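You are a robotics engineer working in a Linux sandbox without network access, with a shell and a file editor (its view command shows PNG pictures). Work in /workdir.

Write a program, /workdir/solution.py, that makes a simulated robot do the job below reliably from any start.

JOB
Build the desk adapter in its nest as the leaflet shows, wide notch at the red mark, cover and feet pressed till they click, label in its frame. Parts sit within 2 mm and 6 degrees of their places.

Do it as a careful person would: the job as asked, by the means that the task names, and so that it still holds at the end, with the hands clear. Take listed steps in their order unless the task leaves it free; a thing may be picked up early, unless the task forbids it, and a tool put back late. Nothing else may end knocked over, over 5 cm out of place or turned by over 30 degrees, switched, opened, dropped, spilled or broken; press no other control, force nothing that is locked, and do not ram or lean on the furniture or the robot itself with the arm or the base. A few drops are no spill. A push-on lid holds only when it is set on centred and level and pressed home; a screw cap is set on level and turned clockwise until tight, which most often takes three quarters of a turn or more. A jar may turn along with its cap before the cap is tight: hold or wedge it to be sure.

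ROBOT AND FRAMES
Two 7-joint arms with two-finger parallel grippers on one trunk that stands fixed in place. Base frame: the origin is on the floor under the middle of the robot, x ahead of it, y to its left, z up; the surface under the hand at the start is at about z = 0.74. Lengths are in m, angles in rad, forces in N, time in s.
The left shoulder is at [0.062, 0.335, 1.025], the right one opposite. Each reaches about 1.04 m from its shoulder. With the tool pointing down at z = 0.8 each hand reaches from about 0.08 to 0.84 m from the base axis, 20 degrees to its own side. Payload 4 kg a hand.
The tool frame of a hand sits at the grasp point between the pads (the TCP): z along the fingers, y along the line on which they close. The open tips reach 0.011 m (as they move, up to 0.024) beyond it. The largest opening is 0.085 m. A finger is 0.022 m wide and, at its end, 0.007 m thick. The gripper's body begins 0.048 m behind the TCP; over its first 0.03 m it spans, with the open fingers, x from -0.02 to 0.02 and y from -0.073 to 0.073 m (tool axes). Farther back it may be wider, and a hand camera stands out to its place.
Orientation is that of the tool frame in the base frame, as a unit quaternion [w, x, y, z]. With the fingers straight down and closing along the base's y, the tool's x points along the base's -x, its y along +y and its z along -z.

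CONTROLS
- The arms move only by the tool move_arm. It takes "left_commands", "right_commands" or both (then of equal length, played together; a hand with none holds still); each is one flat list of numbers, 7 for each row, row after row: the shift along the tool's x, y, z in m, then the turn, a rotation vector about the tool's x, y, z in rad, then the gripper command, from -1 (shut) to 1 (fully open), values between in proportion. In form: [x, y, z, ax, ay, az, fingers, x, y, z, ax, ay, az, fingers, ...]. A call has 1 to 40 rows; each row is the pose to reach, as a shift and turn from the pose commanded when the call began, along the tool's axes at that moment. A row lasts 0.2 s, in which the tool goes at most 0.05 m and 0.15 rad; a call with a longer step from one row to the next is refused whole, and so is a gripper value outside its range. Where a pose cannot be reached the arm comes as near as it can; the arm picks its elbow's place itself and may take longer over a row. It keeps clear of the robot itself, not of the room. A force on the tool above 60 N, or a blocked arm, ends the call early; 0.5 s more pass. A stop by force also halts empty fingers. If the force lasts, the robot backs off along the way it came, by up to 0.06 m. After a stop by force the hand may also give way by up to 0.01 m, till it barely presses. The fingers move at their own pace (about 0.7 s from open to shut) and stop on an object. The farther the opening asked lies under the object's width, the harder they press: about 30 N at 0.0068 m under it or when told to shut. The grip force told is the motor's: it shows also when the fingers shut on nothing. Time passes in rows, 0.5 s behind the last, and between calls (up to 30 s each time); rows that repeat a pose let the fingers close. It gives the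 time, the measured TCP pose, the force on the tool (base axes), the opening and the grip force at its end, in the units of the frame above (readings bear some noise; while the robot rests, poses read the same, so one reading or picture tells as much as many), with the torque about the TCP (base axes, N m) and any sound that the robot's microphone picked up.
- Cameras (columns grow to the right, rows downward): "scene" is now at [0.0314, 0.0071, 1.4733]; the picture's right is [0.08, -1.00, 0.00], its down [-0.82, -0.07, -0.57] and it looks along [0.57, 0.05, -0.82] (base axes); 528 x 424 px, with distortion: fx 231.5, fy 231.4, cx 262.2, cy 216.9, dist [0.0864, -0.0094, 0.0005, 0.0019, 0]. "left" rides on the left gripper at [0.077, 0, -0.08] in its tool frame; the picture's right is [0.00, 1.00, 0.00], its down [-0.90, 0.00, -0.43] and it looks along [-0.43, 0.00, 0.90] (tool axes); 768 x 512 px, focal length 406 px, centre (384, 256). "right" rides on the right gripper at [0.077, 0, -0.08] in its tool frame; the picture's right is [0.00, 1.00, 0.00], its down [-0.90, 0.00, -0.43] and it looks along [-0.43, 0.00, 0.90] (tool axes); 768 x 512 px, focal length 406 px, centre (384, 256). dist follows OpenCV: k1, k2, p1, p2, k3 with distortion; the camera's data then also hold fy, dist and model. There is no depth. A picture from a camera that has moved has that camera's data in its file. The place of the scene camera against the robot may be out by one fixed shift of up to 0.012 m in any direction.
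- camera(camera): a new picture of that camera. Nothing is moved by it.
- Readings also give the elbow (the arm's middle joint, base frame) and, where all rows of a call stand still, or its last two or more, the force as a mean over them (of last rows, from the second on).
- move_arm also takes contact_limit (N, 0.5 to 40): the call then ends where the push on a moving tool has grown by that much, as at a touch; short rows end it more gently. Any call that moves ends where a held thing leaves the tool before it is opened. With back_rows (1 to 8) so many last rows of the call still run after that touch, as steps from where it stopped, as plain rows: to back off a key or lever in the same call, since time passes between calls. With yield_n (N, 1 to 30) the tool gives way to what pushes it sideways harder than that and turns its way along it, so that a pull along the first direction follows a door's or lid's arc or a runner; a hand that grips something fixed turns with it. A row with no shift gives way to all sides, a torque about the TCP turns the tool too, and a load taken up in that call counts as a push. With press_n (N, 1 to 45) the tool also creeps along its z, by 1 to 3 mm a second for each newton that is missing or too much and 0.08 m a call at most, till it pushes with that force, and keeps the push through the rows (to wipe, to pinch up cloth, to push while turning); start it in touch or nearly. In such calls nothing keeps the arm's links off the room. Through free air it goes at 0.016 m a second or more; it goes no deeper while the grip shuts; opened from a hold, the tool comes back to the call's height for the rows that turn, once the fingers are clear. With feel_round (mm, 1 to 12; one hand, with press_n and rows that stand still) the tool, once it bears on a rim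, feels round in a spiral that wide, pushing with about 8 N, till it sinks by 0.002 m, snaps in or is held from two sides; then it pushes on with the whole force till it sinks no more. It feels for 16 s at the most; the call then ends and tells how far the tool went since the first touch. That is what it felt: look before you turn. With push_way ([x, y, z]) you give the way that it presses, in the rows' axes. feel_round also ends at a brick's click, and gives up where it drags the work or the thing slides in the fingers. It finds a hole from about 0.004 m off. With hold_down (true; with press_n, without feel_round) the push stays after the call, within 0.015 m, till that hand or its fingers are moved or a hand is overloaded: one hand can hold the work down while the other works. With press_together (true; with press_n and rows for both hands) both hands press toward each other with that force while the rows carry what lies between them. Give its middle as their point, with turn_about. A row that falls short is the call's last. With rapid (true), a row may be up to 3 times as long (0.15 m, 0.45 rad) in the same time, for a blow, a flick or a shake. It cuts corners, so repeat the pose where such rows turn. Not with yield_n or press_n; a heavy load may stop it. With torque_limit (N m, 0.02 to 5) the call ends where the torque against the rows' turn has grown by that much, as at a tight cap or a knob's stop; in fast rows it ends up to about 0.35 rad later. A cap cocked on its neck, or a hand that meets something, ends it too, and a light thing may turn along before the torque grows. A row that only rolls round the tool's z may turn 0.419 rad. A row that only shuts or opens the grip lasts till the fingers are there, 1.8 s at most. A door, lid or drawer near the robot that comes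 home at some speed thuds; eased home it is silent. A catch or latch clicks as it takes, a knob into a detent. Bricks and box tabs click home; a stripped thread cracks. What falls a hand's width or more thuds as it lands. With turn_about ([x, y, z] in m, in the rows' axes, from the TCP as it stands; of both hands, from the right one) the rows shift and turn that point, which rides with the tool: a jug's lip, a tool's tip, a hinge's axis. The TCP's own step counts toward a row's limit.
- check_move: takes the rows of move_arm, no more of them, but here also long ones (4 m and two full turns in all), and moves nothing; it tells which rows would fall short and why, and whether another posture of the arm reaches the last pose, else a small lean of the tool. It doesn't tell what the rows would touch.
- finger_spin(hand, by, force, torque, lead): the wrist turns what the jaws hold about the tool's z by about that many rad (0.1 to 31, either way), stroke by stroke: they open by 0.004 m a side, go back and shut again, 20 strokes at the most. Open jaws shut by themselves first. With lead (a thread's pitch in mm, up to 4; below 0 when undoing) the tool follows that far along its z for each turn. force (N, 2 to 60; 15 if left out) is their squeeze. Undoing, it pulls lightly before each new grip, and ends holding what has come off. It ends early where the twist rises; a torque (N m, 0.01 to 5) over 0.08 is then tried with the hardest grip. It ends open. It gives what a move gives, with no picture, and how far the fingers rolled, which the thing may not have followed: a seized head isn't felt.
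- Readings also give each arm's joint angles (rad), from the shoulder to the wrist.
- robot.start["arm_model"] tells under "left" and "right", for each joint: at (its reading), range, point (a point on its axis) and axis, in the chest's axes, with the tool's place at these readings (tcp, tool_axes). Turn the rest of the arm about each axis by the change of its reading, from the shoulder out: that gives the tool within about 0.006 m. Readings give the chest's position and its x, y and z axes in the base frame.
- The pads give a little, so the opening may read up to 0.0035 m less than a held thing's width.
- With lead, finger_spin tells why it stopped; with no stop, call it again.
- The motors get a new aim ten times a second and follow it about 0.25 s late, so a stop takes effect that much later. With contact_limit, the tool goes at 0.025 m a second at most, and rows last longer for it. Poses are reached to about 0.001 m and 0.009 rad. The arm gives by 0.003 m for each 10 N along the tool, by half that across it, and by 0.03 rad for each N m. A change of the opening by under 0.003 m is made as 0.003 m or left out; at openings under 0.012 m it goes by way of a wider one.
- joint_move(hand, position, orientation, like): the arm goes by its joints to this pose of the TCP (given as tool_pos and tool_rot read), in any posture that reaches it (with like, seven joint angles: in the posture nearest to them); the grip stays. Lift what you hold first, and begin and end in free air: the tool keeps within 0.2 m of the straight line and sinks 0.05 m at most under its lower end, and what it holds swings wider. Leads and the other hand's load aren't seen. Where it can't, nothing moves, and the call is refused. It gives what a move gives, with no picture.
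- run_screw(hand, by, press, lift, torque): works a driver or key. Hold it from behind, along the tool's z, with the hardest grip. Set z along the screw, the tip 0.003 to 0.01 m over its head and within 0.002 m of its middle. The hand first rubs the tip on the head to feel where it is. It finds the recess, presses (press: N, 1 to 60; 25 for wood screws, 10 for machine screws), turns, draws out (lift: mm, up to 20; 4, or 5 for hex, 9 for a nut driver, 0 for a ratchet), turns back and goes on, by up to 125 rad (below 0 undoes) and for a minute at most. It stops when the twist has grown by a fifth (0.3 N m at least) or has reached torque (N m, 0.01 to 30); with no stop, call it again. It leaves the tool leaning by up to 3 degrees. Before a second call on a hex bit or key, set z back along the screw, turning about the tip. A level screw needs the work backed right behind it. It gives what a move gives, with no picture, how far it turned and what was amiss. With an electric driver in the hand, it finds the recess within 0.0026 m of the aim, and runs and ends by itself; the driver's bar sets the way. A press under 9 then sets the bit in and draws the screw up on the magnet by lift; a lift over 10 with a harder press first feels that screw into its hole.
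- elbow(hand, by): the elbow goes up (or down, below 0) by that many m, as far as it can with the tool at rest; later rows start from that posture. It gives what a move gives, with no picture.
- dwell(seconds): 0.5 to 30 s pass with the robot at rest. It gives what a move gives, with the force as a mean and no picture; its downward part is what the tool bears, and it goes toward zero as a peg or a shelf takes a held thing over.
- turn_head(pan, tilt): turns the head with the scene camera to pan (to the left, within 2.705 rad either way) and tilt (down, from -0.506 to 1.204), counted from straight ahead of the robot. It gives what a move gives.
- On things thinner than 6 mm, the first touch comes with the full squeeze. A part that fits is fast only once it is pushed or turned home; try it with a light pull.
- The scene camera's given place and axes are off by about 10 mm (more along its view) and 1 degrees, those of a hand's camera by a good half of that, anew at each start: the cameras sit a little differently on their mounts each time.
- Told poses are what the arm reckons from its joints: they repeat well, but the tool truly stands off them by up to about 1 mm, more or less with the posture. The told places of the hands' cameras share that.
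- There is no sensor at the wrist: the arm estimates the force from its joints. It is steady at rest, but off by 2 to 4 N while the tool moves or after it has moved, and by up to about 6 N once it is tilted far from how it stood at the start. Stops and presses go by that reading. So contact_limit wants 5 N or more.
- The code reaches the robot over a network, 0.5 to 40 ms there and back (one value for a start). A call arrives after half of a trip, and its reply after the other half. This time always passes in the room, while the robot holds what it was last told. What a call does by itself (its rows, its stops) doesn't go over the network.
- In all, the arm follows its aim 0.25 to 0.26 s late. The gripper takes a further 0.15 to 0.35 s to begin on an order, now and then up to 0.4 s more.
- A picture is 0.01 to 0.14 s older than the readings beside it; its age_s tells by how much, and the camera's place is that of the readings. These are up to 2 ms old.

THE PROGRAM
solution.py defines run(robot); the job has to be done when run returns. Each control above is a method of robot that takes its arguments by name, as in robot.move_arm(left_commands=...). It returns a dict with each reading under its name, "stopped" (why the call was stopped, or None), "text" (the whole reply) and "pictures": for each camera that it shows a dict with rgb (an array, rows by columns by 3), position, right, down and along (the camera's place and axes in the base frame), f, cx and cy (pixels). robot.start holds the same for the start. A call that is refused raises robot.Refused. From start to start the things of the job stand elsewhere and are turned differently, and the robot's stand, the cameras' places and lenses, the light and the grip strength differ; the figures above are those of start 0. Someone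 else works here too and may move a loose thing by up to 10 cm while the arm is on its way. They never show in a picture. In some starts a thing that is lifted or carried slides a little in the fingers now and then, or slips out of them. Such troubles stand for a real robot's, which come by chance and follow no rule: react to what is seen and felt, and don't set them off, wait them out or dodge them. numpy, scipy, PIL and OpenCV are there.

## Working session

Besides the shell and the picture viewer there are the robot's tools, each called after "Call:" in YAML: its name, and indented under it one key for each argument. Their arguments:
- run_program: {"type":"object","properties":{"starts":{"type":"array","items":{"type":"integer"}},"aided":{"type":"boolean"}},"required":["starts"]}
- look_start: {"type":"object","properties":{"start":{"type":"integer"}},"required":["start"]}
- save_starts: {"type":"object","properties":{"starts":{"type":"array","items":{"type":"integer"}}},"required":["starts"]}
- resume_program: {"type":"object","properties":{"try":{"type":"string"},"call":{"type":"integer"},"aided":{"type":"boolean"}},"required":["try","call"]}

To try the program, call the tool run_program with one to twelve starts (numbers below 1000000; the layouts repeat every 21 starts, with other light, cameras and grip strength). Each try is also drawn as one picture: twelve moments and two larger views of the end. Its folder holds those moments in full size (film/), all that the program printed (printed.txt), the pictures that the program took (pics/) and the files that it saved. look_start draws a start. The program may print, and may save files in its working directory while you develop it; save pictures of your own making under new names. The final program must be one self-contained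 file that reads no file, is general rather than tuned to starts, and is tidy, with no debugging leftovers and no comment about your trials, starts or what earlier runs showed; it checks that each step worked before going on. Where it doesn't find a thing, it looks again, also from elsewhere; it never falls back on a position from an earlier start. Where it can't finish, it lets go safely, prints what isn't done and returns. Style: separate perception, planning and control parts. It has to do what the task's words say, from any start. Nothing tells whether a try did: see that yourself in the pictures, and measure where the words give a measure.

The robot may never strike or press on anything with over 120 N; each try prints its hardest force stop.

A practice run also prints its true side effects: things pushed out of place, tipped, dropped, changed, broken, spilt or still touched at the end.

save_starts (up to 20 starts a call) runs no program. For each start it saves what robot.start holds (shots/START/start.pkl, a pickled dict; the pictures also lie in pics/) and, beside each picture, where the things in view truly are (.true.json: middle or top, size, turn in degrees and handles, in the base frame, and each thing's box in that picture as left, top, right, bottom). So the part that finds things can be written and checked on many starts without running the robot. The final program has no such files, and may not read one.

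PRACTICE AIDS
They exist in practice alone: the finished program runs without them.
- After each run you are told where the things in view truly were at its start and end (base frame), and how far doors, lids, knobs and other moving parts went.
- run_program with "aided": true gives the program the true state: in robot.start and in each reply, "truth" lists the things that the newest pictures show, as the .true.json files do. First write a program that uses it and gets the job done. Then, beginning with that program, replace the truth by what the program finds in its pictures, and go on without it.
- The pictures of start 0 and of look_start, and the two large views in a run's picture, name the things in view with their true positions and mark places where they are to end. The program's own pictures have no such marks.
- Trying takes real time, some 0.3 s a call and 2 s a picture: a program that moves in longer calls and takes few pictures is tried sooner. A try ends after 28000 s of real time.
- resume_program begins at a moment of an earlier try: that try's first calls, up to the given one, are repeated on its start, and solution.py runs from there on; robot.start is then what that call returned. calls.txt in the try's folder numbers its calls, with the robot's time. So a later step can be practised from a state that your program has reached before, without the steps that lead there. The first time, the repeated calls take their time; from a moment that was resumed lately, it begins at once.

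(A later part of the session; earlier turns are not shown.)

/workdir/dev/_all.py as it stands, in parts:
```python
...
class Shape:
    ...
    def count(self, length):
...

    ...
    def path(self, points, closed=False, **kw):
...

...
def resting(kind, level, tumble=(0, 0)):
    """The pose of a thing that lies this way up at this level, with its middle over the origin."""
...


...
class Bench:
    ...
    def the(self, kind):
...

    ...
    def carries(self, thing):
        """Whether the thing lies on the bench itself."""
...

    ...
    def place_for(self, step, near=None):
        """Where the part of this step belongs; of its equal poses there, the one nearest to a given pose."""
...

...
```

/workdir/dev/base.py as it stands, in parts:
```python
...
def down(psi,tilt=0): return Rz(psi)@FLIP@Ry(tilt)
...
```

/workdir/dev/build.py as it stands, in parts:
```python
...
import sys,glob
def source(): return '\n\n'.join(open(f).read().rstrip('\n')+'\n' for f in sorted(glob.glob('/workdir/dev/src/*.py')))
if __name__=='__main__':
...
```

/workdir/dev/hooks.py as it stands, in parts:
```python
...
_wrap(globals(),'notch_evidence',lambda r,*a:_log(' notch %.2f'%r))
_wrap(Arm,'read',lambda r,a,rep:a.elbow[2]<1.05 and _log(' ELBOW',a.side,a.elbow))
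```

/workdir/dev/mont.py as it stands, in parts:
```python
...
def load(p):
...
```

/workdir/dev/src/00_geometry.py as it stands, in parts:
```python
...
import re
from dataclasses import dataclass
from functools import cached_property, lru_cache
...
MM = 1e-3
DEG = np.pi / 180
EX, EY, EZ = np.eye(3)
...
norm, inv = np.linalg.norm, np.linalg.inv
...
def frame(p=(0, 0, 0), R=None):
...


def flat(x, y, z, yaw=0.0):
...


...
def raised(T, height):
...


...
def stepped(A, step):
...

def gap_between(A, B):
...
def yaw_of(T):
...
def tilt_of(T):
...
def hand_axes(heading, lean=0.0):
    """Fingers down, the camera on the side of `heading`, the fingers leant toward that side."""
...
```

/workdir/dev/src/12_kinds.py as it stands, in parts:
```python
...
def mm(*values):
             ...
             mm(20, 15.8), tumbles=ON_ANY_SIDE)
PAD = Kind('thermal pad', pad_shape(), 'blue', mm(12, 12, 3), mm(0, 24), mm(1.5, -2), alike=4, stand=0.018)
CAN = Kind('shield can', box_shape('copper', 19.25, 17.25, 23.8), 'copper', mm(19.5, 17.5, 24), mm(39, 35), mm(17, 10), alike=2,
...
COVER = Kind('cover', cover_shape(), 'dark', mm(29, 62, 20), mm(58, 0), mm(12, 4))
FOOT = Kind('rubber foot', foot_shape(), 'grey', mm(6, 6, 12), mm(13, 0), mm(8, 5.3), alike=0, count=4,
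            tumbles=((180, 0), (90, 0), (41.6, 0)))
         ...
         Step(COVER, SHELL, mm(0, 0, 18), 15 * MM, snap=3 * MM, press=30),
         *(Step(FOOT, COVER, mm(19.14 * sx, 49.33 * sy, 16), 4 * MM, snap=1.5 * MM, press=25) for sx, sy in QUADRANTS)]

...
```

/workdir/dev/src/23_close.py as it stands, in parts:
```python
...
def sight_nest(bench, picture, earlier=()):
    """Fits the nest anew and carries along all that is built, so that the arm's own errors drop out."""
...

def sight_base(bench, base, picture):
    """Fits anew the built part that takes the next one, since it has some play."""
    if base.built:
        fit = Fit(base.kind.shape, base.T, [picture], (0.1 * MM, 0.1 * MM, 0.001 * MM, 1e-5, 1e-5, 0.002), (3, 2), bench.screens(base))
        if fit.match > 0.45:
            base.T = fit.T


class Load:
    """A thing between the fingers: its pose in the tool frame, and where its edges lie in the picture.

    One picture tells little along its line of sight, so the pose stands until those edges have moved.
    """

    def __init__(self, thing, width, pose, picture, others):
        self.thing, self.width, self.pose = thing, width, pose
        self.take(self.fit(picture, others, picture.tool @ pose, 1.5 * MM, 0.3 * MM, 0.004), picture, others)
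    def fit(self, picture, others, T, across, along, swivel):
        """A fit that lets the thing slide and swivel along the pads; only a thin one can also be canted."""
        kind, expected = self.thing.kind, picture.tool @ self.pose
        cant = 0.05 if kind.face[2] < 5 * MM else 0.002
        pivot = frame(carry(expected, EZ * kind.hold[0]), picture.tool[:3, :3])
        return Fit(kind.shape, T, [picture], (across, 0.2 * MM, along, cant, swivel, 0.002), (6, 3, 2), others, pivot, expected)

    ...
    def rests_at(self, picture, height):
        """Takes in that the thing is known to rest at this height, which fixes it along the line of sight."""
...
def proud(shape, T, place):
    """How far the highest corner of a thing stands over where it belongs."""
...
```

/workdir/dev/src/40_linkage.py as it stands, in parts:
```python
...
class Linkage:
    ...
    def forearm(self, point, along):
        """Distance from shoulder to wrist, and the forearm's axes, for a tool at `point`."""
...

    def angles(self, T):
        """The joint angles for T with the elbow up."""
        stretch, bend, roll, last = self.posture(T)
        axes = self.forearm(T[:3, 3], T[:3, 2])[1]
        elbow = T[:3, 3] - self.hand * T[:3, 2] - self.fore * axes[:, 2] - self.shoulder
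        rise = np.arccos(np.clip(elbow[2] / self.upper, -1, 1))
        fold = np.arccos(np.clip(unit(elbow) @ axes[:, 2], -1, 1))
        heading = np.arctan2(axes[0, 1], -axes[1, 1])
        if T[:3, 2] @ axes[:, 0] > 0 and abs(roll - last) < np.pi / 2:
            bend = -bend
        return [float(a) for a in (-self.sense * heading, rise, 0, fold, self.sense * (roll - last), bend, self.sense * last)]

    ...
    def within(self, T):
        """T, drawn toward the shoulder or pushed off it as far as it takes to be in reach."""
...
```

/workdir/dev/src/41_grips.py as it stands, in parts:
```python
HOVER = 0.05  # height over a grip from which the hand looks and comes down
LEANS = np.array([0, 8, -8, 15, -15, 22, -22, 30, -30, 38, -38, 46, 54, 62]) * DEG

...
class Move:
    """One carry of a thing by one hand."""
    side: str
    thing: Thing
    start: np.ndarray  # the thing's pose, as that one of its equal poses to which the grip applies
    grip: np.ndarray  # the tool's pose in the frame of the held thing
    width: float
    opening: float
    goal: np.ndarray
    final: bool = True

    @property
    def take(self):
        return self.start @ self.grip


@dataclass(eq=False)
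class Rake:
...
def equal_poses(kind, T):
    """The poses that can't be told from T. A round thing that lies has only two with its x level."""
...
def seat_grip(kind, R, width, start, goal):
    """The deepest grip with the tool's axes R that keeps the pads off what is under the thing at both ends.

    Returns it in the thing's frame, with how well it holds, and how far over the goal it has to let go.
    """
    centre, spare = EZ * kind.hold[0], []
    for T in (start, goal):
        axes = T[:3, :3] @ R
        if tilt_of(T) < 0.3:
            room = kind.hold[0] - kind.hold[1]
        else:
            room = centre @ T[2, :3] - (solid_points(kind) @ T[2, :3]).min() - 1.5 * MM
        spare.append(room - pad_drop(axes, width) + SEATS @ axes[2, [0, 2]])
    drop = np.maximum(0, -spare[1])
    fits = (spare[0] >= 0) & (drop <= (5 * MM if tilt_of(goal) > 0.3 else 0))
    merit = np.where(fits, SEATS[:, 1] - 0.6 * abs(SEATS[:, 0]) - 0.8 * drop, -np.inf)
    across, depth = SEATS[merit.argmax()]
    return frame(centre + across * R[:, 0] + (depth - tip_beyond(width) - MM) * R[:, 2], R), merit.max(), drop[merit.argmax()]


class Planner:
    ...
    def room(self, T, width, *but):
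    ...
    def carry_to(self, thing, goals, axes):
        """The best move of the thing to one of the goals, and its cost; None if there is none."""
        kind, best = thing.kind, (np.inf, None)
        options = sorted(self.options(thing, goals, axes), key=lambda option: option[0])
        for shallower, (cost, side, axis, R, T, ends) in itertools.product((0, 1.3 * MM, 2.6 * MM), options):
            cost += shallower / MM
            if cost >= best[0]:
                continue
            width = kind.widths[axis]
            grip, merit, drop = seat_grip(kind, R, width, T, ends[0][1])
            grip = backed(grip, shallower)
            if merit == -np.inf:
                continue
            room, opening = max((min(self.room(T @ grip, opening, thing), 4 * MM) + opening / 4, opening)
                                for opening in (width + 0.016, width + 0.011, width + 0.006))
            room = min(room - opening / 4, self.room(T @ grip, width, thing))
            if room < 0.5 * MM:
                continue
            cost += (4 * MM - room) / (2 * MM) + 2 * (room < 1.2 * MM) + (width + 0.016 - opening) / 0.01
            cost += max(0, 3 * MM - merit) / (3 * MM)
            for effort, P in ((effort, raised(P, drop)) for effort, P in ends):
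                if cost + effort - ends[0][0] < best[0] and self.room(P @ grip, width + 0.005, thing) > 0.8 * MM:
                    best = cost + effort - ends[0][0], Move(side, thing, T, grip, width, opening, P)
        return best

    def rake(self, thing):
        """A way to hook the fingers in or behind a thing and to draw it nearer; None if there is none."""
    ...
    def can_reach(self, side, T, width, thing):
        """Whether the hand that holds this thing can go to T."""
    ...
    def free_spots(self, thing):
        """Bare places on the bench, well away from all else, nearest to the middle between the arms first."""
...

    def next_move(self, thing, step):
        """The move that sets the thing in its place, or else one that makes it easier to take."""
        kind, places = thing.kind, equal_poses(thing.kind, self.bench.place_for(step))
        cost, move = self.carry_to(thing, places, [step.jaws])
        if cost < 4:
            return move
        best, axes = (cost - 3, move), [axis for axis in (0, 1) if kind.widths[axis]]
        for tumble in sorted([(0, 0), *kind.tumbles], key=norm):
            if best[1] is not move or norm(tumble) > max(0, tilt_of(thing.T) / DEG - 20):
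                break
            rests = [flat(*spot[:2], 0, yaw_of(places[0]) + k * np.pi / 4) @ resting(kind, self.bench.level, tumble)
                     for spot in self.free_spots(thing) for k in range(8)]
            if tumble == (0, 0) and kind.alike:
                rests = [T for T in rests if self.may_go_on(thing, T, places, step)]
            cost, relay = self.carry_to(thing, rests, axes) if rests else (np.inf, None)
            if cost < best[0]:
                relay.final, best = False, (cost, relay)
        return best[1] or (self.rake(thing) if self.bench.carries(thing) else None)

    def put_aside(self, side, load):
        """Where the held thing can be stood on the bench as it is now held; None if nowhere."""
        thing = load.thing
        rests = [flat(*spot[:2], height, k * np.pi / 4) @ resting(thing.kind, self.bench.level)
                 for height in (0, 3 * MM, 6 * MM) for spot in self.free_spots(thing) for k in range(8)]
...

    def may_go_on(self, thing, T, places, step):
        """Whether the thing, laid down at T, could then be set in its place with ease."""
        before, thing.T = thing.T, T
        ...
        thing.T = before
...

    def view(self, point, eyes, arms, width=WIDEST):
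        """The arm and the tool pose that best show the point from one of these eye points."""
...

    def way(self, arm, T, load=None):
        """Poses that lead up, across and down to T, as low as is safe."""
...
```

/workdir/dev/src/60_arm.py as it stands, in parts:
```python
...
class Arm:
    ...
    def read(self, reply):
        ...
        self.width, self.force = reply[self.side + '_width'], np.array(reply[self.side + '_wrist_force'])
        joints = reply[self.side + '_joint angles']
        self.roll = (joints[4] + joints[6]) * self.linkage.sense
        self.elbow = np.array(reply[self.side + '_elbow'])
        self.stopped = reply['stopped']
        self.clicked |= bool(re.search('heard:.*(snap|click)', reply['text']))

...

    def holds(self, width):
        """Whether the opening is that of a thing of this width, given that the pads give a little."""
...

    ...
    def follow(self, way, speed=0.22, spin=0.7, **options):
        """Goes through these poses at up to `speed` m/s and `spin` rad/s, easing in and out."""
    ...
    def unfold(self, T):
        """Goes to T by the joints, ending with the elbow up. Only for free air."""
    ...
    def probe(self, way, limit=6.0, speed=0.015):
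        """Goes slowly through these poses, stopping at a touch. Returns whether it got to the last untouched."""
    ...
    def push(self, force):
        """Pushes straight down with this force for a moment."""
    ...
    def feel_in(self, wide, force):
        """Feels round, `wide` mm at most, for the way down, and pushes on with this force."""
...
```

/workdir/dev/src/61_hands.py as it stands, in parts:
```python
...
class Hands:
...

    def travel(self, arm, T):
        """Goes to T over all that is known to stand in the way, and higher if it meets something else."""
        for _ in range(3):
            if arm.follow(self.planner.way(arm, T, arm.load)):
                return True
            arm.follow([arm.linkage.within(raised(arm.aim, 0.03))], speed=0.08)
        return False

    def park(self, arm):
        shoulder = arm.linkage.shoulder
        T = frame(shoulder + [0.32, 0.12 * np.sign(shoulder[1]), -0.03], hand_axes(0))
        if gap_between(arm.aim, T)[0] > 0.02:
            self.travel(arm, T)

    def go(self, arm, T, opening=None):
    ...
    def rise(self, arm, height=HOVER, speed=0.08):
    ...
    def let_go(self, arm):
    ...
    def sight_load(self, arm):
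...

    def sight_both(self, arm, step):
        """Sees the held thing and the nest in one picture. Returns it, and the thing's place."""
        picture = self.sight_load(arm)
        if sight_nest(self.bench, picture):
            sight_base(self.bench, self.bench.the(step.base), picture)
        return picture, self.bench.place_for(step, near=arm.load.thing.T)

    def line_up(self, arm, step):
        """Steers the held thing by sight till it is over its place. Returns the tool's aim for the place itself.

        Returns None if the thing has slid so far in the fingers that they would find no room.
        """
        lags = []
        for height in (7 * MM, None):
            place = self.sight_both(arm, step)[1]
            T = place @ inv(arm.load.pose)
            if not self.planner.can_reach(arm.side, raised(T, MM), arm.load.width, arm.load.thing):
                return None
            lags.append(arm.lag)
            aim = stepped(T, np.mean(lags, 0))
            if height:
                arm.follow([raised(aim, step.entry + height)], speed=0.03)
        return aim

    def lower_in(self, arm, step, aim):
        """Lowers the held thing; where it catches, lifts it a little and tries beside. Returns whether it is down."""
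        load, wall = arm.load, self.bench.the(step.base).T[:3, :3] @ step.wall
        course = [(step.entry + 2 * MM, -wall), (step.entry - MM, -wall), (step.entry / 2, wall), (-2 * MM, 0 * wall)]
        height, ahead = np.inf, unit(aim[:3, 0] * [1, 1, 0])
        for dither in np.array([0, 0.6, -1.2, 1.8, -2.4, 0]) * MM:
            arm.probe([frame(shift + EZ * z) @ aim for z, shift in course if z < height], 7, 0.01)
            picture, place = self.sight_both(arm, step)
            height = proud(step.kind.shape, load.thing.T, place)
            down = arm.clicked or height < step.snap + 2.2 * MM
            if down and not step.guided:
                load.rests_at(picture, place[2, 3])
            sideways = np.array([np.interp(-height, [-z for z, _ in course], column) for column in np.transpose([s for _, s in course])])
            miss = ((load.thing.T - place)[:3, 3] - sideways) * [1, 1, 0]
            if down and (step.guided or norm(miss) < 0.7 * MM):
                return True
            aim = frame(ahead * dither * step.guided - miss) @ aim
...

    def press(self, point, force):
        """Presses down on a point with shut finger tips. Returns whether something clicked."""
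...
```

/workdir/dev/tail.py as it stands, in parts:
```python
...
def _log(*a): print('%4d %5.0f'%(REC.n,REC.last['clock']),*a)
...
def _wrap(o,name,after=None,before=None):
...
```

```bash
cd /workdir/dev; python - <<'E'
def sub(p,*pairs):
    s=open(p).read()
    for a,b in pairs:
        assert s.count(a)==1,(p,a,s.count(a)); s=s.replace(a,b)
    open(p,'w').write(s)
def cut(p,a,b,new):
    s=open(p).read(); i=s.index(a); j=s.index(b,i) if b else len(s); open(p,'w').write(s[:i]+new+s[j:])
import inspect
open('ed.py','w').write('''def sub(p,*pairs):
    p='/workdir/dev/src/'+p if '/' not in p else p
    s=open(p).read()
    for a,b in pairs:
        assert s.count(a)==1,(p,a,s.count(a)); s=s.replace(a,b)
    open(p,'w').write(s)
def cut(p,a,b,new):
    p='/workdir/dev/src/'+p if '/' not in p else p
    s=open(p).read(); i=s.index(a); j=s.index(b,i) if b else len(s); open(p,'w').write(s[:i]+new+s[j:])
''')
E
python - <<'E'
import sys; sys.path.insert(0,'/workdir/dev')
from ed import *
cut('23_close.py','def sight_base','class Load','')
sub('23_close.py',('''        """A fit that lets the thing slide and swivel along the pads; only a thin one can also be canted."""
        kind, expected = self.thing.kind, picture.tool @ self.pose
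        cant = 0.05 if kind.face[2] < 5 * MM else 0.002
''','''        """A fit that lets the thing slide and swivel along the pads."""
        kind, expected = self.thing.kind, picture.tool @ self.pose
'''),('along, cant, swivel','along, 0.002, swivel'))
sub('12_kinds.py',("mm(1.5, -2)","mm(1.5, -3.5)"),("mm(8, 5.3)","mm(8, 3.7)"),("49.33 * sy, 16), 4 * MM, snap=1.5 * MM","49.33 * sy, 17), 3 * MM, snap=1.5 * MM"))
sub('41_grips.py',("-38, 46, 54, 62]","-38]"),(".min() - 1.5 * MM",".min() - 0.7 * MM"),("width + 0.005, thing) > 0.8 * MM","width + 0.005, thing) > 0"))
cut('41_grips.py','    def next_move','    def put_aside','''    def relay(self, thing, step, tumble):
        """The best move that lays the thing down this way up on a free spot, and its cost."""
        kind, place = thing.kind, self.bench.place_for(step)
        rests = [flat(*spot[:2], 0, yaw_of(place) + k * np.pi / 4) @ resting(kind, self.bench.level, tumble)
                 for spot in self.free_spots(thing) for k in range(8)]
        if tumble == (0, 0) and kind.alike:
            rests = [T for T in rests if self.may_go_on(thing, T, step)]
        cost, move = self.carry_to(thing, rests, np.flatnonzero(kind.widths)) if rests else (np.inf, None)
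        return cost, move and replace(move, final=False)

    def may_go_on(self, thing, T, step):
        """Whether the thing, laid down at T, could then be set in its place with ease."""
        before, thing.T = thing.T, T
        cost = self.carry_to(thing, equal_poses(thing.kind, self.bench.place_for(step)), [step.jaws])[0]
        thing.T = before
        return cost < 2

    def next_move(self, thing, step):
        """The move that sets the thing in its place, or else one that rights it in part or brings it nearer."""
        cost, move = self.carry_to(thing, equal_poses(thing.kind, self.bench.place_for(step)), [step.jaws])
        if cost < 4:
            return move
        for tumble in sorted([(0, 0), *thing.kind.tumbles], key=norm):
            if norm(tumble) < tilt_of(thing.T) / DEG + 20:
                extra, relay = self.relay(thing, step, tumble)
                if extra < cost - 3:
                    return relay
        return move or (self.rake(thing) if self.bench.carries(thing) else None)

''')
s=open('/workdir/dev/src/41_grips.py').read()
i=s.rindex('    def may_go_on'); j=s.index('    def view'); open('/workdir/dev/src/41_grips.py','w').write(s[:i]+s[j:])
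sub('00_geometry.py',('import dataclass','import dataclass, replace'))
cut('61_hands.py','    def sight_both','    def press(','''    def sight_both(self, arm, step):
        """Sees the held thing and the nest in one picture. Returns it, and the thing's place."""
        picture = self.sight_load(arm)
        sight_nest(self.bench, picture)
        return picture, self.bench.place_for(step, near=arm.load.thing.T)

    def line_up(self, arm, step, height):
        """Steers the held thing by sight to this height over its place. Returns the tool's aim for the place itself.

        Returns None if the hand doesn't get there, or the thing has slid so far that the fingers would find no room.
        """
        lags = []
        for first in (True, False):
            T = self.sight_both(arm, step)[1] @ inv(arm.load.pose)
            lags.append(arm.lag)
            aim = stepped(T, np.mean(lags, 0))
            if not self.planner.can_reach(arm.side, raised(T, MM), arm.load.width, arm.load.thing) or \\
                    first and not arm.follow([raised(aim, height)], speed=0.03):
                return None
        return aim

    def still_over(self, arm, step):
        """How far the held thing stands over its place, 0 once it is down; and whether it has gone in with one end."""
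        picture, place = self.sight_both(arm, step)
        height = proud(step.kind.shape, arm.load.thing.T, place)
        if arm.clicked or height < step.snap + 2.2 * MM:
            if step.guided:
                return 0, False
            arm.load.rests_at(picture, place[2, 3])
            height = MM * (norm((arm.load.thing.T - place)[:2, 3]) > 0.8 * MM)
        return height, height > arm.load.thing.T[2, 3] - place[2, 3] + 1.5 * MM

    def lower_in(self, arm, step):
        """Lowers the held thing; where it catches, lifts it a little to aim anew, or feels round. Returns whether it is down."""
        wall = self.bench.the(step.base).T[:3, :3] @ step.wall
        course = [(step.entry + 2 * MM, -wall), (step.entry - MM, -wall), (step.entry / 2, wall), (-2 * MM, 0 * wall)]
        height = step.entry + 4 * MM
        for attempt in range(5):
            aim = self.line_up(arm, step, height + 3 * MM)
            if aim is None:
                return False
            arm.probe([frame(shift + EZ * z) @ aim for z, shift in course if z < height], 7, 0.01)
            height, leans = self.still_over(arm, step)
            for _ in range(2):
                if height and step.guided and (attempt or leans):
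                    arm.feel_in(2, 13)
                    height = self.still_over(arm, step)[0]
            if not height:
                return True
            self.rise(arm, 3 * MM, 0.03)
        return False

    def set_in(self, arm, step, goal):
        """Sets the held thing in its place and lets go. Returns False, still holding it, if it won't go down."""
        arm.clicked = False
        if not self.go(arm, raised(goal @ inv(arm.load.pose), step.entry + 0.015)) or not self.lower_in(arm, step):
            self.rise(arm, step.entry + 0.01, 0.03)
            return False
        if step.press:
            arm.push(step.press)
            if not arm.clicked:
                arm.feel_in(2.5, step.press)
        self.let_go(arm)
        return True

''')
cut('61_hands.py','    def travel','    def park','''    def travel(self, arm, T):
        """Goes to T over all that is known to stand in the way, and higher if it meets something else."""
        for attempt in range(3):
            if arm.tangled and (attempt or not arm.load):
                clear = arm.linkage.within(raised(arm.aim, max(0, self.bench.level + 0.24 - arm.aim[2, 3])))
                arm.follow([clear], speed=0.12)
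                arm.unfold(self.planner.rest_pose(arm.side))
            if arm.follow(self.planner.way(arm, T, arm.load)):
                return True
            self.rise(arm, 0.03)
        return False

''')
cut('61_hands.py','        shoulder = arm.linkage.shoulder','        if gap_between(arm.aim, T)[0] > 0.02','''        T = self.planner.rest_pose(arm.side)
''')
sub('41_grips.py',('    def view(self','''    def rest_pose(self, side):
        """Where a hand waits, out of the other's way."""
        shoulder = self.linkages[side].shoulder
        return frame(shoulder + [0.32, 0.12 * np.sign(shoulder[1]), -0.03], hand_axes(0))

    def view(self'''))
sub('60_arm.py',('''        joints = reply[self.side + '_joint angles']
        self.roll = (joints[4] + joints[6]) * self.linkage.sense
        self.elbow = np.array(reply[self.side + '_elbow'])
''','''        self.joints, self.elbow = reply[self.side + '_joint angles'], np.array(reply[self.side + '_elbow'])
        self.roll = (self.joints[4] + self.joints[6]) * self.linkage.sense
'''),('''    def holds(self''','''    @property
    def tangled(self):
        """Whether the elbow has sunk or the wrist has turned over, so that the arm can't reach what it should."""
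        return self.elbow[2] < self.linkage.elbow(self.pose)[2] - 0.08 or abs(self.joints[4]) > 1.9

    def holds(self'''))
sub('40_linkage.py',('''    def angles(self, T):''','''    def elbow(self, T):
        return T[:3, 3] - self.hand * T[:3, 2] - self.fore * self.forearm(T[:3, 3], T[:3, 2])[1][:, 2]

    def angles(self, T):'''),('''        axes = self.forearm(T[:3, 3], T[:3, 2])[1]
        elbow = T[:3, 3] - self.hand * T[:3, 2] - self.fore * axes[:, 2] - self.shoulder
''','''        axes, elbow = self.forearm(T[:3, 3], T[:3, 2])[1], self.elbow(T) - self.shoulder
'''))
sub('/workdir/dev/hooks.py',("_wrap(Arm,'read',lambda r,a,rep:a.elbow[2]<1.05 and _log(' ELBOW',a.side,a.elbow))","_wrap(Arm,'read',lambda r,a,rep:a.tangled and _log(' TANGLED',a.side,a.elbow,a.joints))\n_wrap(Arm,'unfold',lambda r,a,T:_log(' UNFOLD',r,a.side,a.joints))"))
E
python build.py; time python t_plan.py
```

```text
2011 lines
0 t0 shel L0 | chan R0 | boar L0 | bloc R-8 | inle L-8 | pad L0 | can R0 | cove L0 | foot L0 | foot L0 | foot L0 | foot L0
1 t1 shel R0 | chan R0 | boar R0 | bloc R0 | inle R-8 | pad L8 | can R8 | cove L0 | foot L15 | foot R15 | foot R15 | foot L15
2 t0 shel L0 | chan L0 | boar R0 | bloc R0 | inle L-8 | pad L0 | can L0 | cove L0 | foot L8 | foot L0 | foot L0
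3 t2 shel RAKEr22 R8 | chan L15 | boar L0 | bloc R15 | inle L15 | pad L0 | can L0 | cove L0 | foot L8 | foot L8 | foot L22
4 t8 shel R0 | chan L0 | boar L0 | bloc L-8 | inle R8 | pad L0 | can R0 | cove L0 | foot L8 | foot L50/-40o6> L20/-28> L22/-20 | foot L0 | foot L0
5 t0 shel L0 | chan R8 | boar R-8 | bloc L0 | inle L0 | pad L0 | can L8 | cove L0 | foot L0 | foot L0 | foot L0 | foot L-8
6 t0 shel R0 | chan R8 | boar L0 | bloc R0 | inle R0 | pad L0 | can R0 | cove L0 | foot R0 | foot L0 | foot R8 | foot L8
7 t0 shel L0 | chan L0 | boar L8 | bloc R8 | inle L15 | pad L0 | can L0 | cove L0 | foot L0 | foot L0
8 t0 shel L0 | chan R8 | boar L0 | bloc R0 | inle L0 | pad L0 | can R22 | cove L0 | foot L0
9 t1 shel L0 | chan R0 | boar R-8 | bloc R0 | inle L0 | pad L0 | can L0 | cove L0 | foot L0 | foot L8
10 t8 shel R0 | chan R0 | boar R0 | bloc L0 | inle R0 | pad L8 | can R0 | cove R0 | foot R8 | foot L50/-40> L20/-28> R22/-20 | foot L0 | foot L0
11 t8 shel L0 | chan L0 | boar L0 | bloc R0 | inle L8 | pad L0 | can L8 | cove L0 | foot L0 | foot L8 | foot L50/-40> L20/-28> L22/-20 | foot L0
12 t1 shel L0 | chan L-8 | boar L-8 | bloc R15 | inle L0 | pad L0 | can L0 | cove L0 | foot L0 | foot L15 | foot L0 | foot L8
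13 t1 shel L0 | chan R8 | boar R8> L0 | bloc L0 | inle R15 | pad L8 | can R8 | cove L0 | foot L8 | foot L8 | foot L0
14 t2 shel L0 | chan RAKEr22 L38 | boar L0 | bloc L0 | inle L0 | pad L0 | can L0 | cove L0 | foot L0 | foot L0 | foot L0 | foot L0
15 t0 shel L0 | chan R8 | boar L8 | bloc R8 | inle R8 | pad L0 | can L0 | cove L0 | foot L0 | foot L0 | foot L0 | foot L0
16 t0 shel L0 | chan R8 | boar L0 | bloc R0 | inle L38 | pad L8 | can R8 | cove L0 | foot L8 | foot L8 | foot L0
17 t12 shel R8 | chan R8 | boar L0 | bloc R0 | inle R-8> L8 | pad L0 | can R15 | cove L0 | foot L8 | foot R15 | foot R50/-40> L20/-28> L22/-20 | foot L0
18 t0 shel R8 | chan L8 | boar R-15 | bloc R0 | inle L8 | pad L8 | can L15 | cove L0 | foot L8 | foot L8 | foot L0
19 t2 shel R0 | chan R8 | boar L0 | bloc R0 | inle R15> L8 | pad L8 | can L0 | cove L0 | foot L8 | foot L22 | foot L0 | foot L0
20 t8 shel L0 | chan R0 | boar R0 | bloc R0 | inle R0 | pad L8 | can R0 | cove L0 | foot L8 | foot L50/-40> L20/-28> L22/-20 | foot L0
real	1m2.432s
user	1m2.115s
sys	0m0.544s
```

```bash
cd /workdir/dev
cat x_label2.py; ls ../runs/011_start0/ ../runs/012*/ | head -30; cut -c1-260 ../runs/011_start0/printed.txt | grep -v "go True\|elbow" | tail -32
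```

```text
def run(robot):
    def tr(n,cam='left'):
        r=robot.camera(camera=cam); print(n,[(t['centre'],t['yaw'],t['tilt'],t['foot_top_z']) for t in r['truth'] if 'rating' in t['name']])
    tr('now','right')
    for k in range(3):
        robot.dwell(seconds=1.0); tr(k,'right')
    r=robot.move_arm(right_commands=[0,0,0,0,0,0,0.3]); tr('wide','right')
    r=robot.move_arm(right_commands=[0,0,-0.03,0,0,0,0.3]); tr('back','right')
    robot.dwell(seconds=1.0); tr('end')
../runs/011_start0/:
calls.txt
film
film.png
pics
printed.txt
solution.py

../runs/012_start0/:
calls.txt
film
film.png
pics
printed.txt
solution.py
head pan, tilt: [0.08, 0.96]
before [{'name': 'rating label', 'centre': [0.529, 0.361, 0.816], 'size': [0.034, 0.056, 0.0], 'yaw': -88.0, 'tilt': 0, 'foot_top_z': [0.815, 0.816]}]
True None
around [{'name': 'rating label', 'centre': [0.529, 0.361, 0.816], 'size': [0.034, 0.056, 0.0], 'yaw': -88.0, 'tilt': 0, 'foot_top_z': [0.815, 0.816]}]
clock: 19.7
left_tool_pos: [0.5006, 0.4695, 0.9304]
left_tool_rot: [0.165, 0.627, 0.749, -0.139]
left_wrist_force: [-0.7, 0.1, 2.4]
left_mean force: [-0.68, 0.06, 2.41]
left_ft_torque: [0.1, -0.2, 0.01]
left_width: 0.0851
left_gripper_force: 0.1
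left_joint angles: [-0.379, 0.585, 0.309, 1.559, -0.576, 1.293, -0.853]
right_tool_pos: [0.5033, 0.3355, 0.8155]
right_tool_rot: [-0.013, -0.013, 0.706, 0.708]
right_wrist_force: [1.3, -2.2, -0.2]
right_mean force: [1.27, -2.29, -0.15]
right_ft_torque: [0.35, 0.13, -0.68]
right_width: 0.0004
right_gripper_force: 21.8
right_joint angles: [0.634, 1.431, -0.058, 1.173, 1.054, -1.236, 1.141]
right joints allow a turn about the tool's z of: [4.189, -3.142]
chest position: [-0.0001, 0.0001, 1.0248]
chest axes: [[1.0, 0.0, 0.0], [0.0, 1.0, 0.0], [0.0, 0.0, 1.0]]
head pan, tilt: [0.08, 0.96]
gripped [{'name': 'rating label', 'centre': [0.529, 0.361, 0.816], 'size': [0.034, 0.056, 0.0], 'yaw': -88.0, 'tilt': 0, 'foot_top_z': [0.815, 0.816]}]
pull0 [{'name': 'rating label', 'centre': [0.523, 0.36, 0.817], 'size': [0.034, 0.056, 0.0], 'yaw': -88.0, 'tilt': 2, 'foot_top_z': [0.816, 0.818]}]
pull1 [{'name': 'rating label', 'centre': [0.516, 0.359, 0.82], 'size': [0.034, 0.056, 0.0], 'yaw': -88.0, 'tilt': 2, 'foot_top_z': [0.819, 0.821]}]
pull2 [{'name': 'rating label', 'centre': [0.499, 0.359, 0.825], 'size': [0.034, 0.056, 0.0], 'yaw': -88.0, 'tilt': 2, 'foot_top_z': [0.824, 0.826]}]
pull3 [{'name': 'rating label', 'centre': [0.48, 0.358, 0.832], 'size': [0.034, 0.056, 0.0], 'yaw': -88.0, 'tilt': 2, 'foot_top_z': [0.831, 0.833]}]
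rolled [{'name': 'rating label', 'centre': [0.472, 0.358, 0.842], 'size': [0.034, 0.056, 0.0], 'yaw': -88.0, 'tilt': 47, 'foot_top_z': [0.822, 0.863]}]
opened [{'name': 'rating label', 'centre': [0.469, 0.358, 0.837], 'size': [0.034, 0.056, 0.0], 'yaw': -85.0, 'tilt': 73, 'foot_top_z': [0.809, 0.864]}]
```

```bash
cd /workdir/dev; cat ../runs/012_start0/printed.txt | cut -c1-200; python - <<'E'
import cv2,glob,numpy as np
fs=sorted(glob.glob('/workdir/runs/011_start0/pics/*.png')); print([f.split('/')[-1] for f in fs])
L=[f for f in fs if 'left' in f]; R=[f for f in fs if 'right' in f]
ims=[cv2.resize(cv2.imread(f),None,fx=.8,fy=.8) for f in (L[-7],L[-3],L[-1],R[-9],R[-7],R[-1])]
cv2.imwrite('v.png',np.vstack([np.hstack(ims[:3]),np.hstack(ims[3:])]))
E
```

```text
now [([0.469, 0.358, 0.837], -85.0, 71, [0.81, 0.864])]
0 [([0.467, 0.358, 0.836], -86.0, 80, [0.808, 0.864])]
1 [([0.465, 0.358, 0.836], -87.0, 85, [0.808, 0.864])]
2 [([0.466, 0.358, 0.836], -87.0, 84, [0.808, 0.864])]
wide [([0.465, 0.354, 0.819], -87.0, 86, [0.79, 0.847])]
back [([0.467, 0.324, 0.818], -87.0, 82, [0.789, 0.846])]
end [([0.466, 0.324, 0.818], -87.0, 86, [0.789, 0.846])]
['000_left.png', '000_right.png', '000_scene.png', '005_left.png', '006_right.png', '009_left.png', '010_right.png', '012_left.png', '013_right.png', '015_left.png', '016_right.png', '018_left.png', '019_right.png', '022_left.png', '023_right.png', '025_left.png', '026_right.png', '030_left.png', '031_right.png', '034_left.png', '035_right.png']
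```

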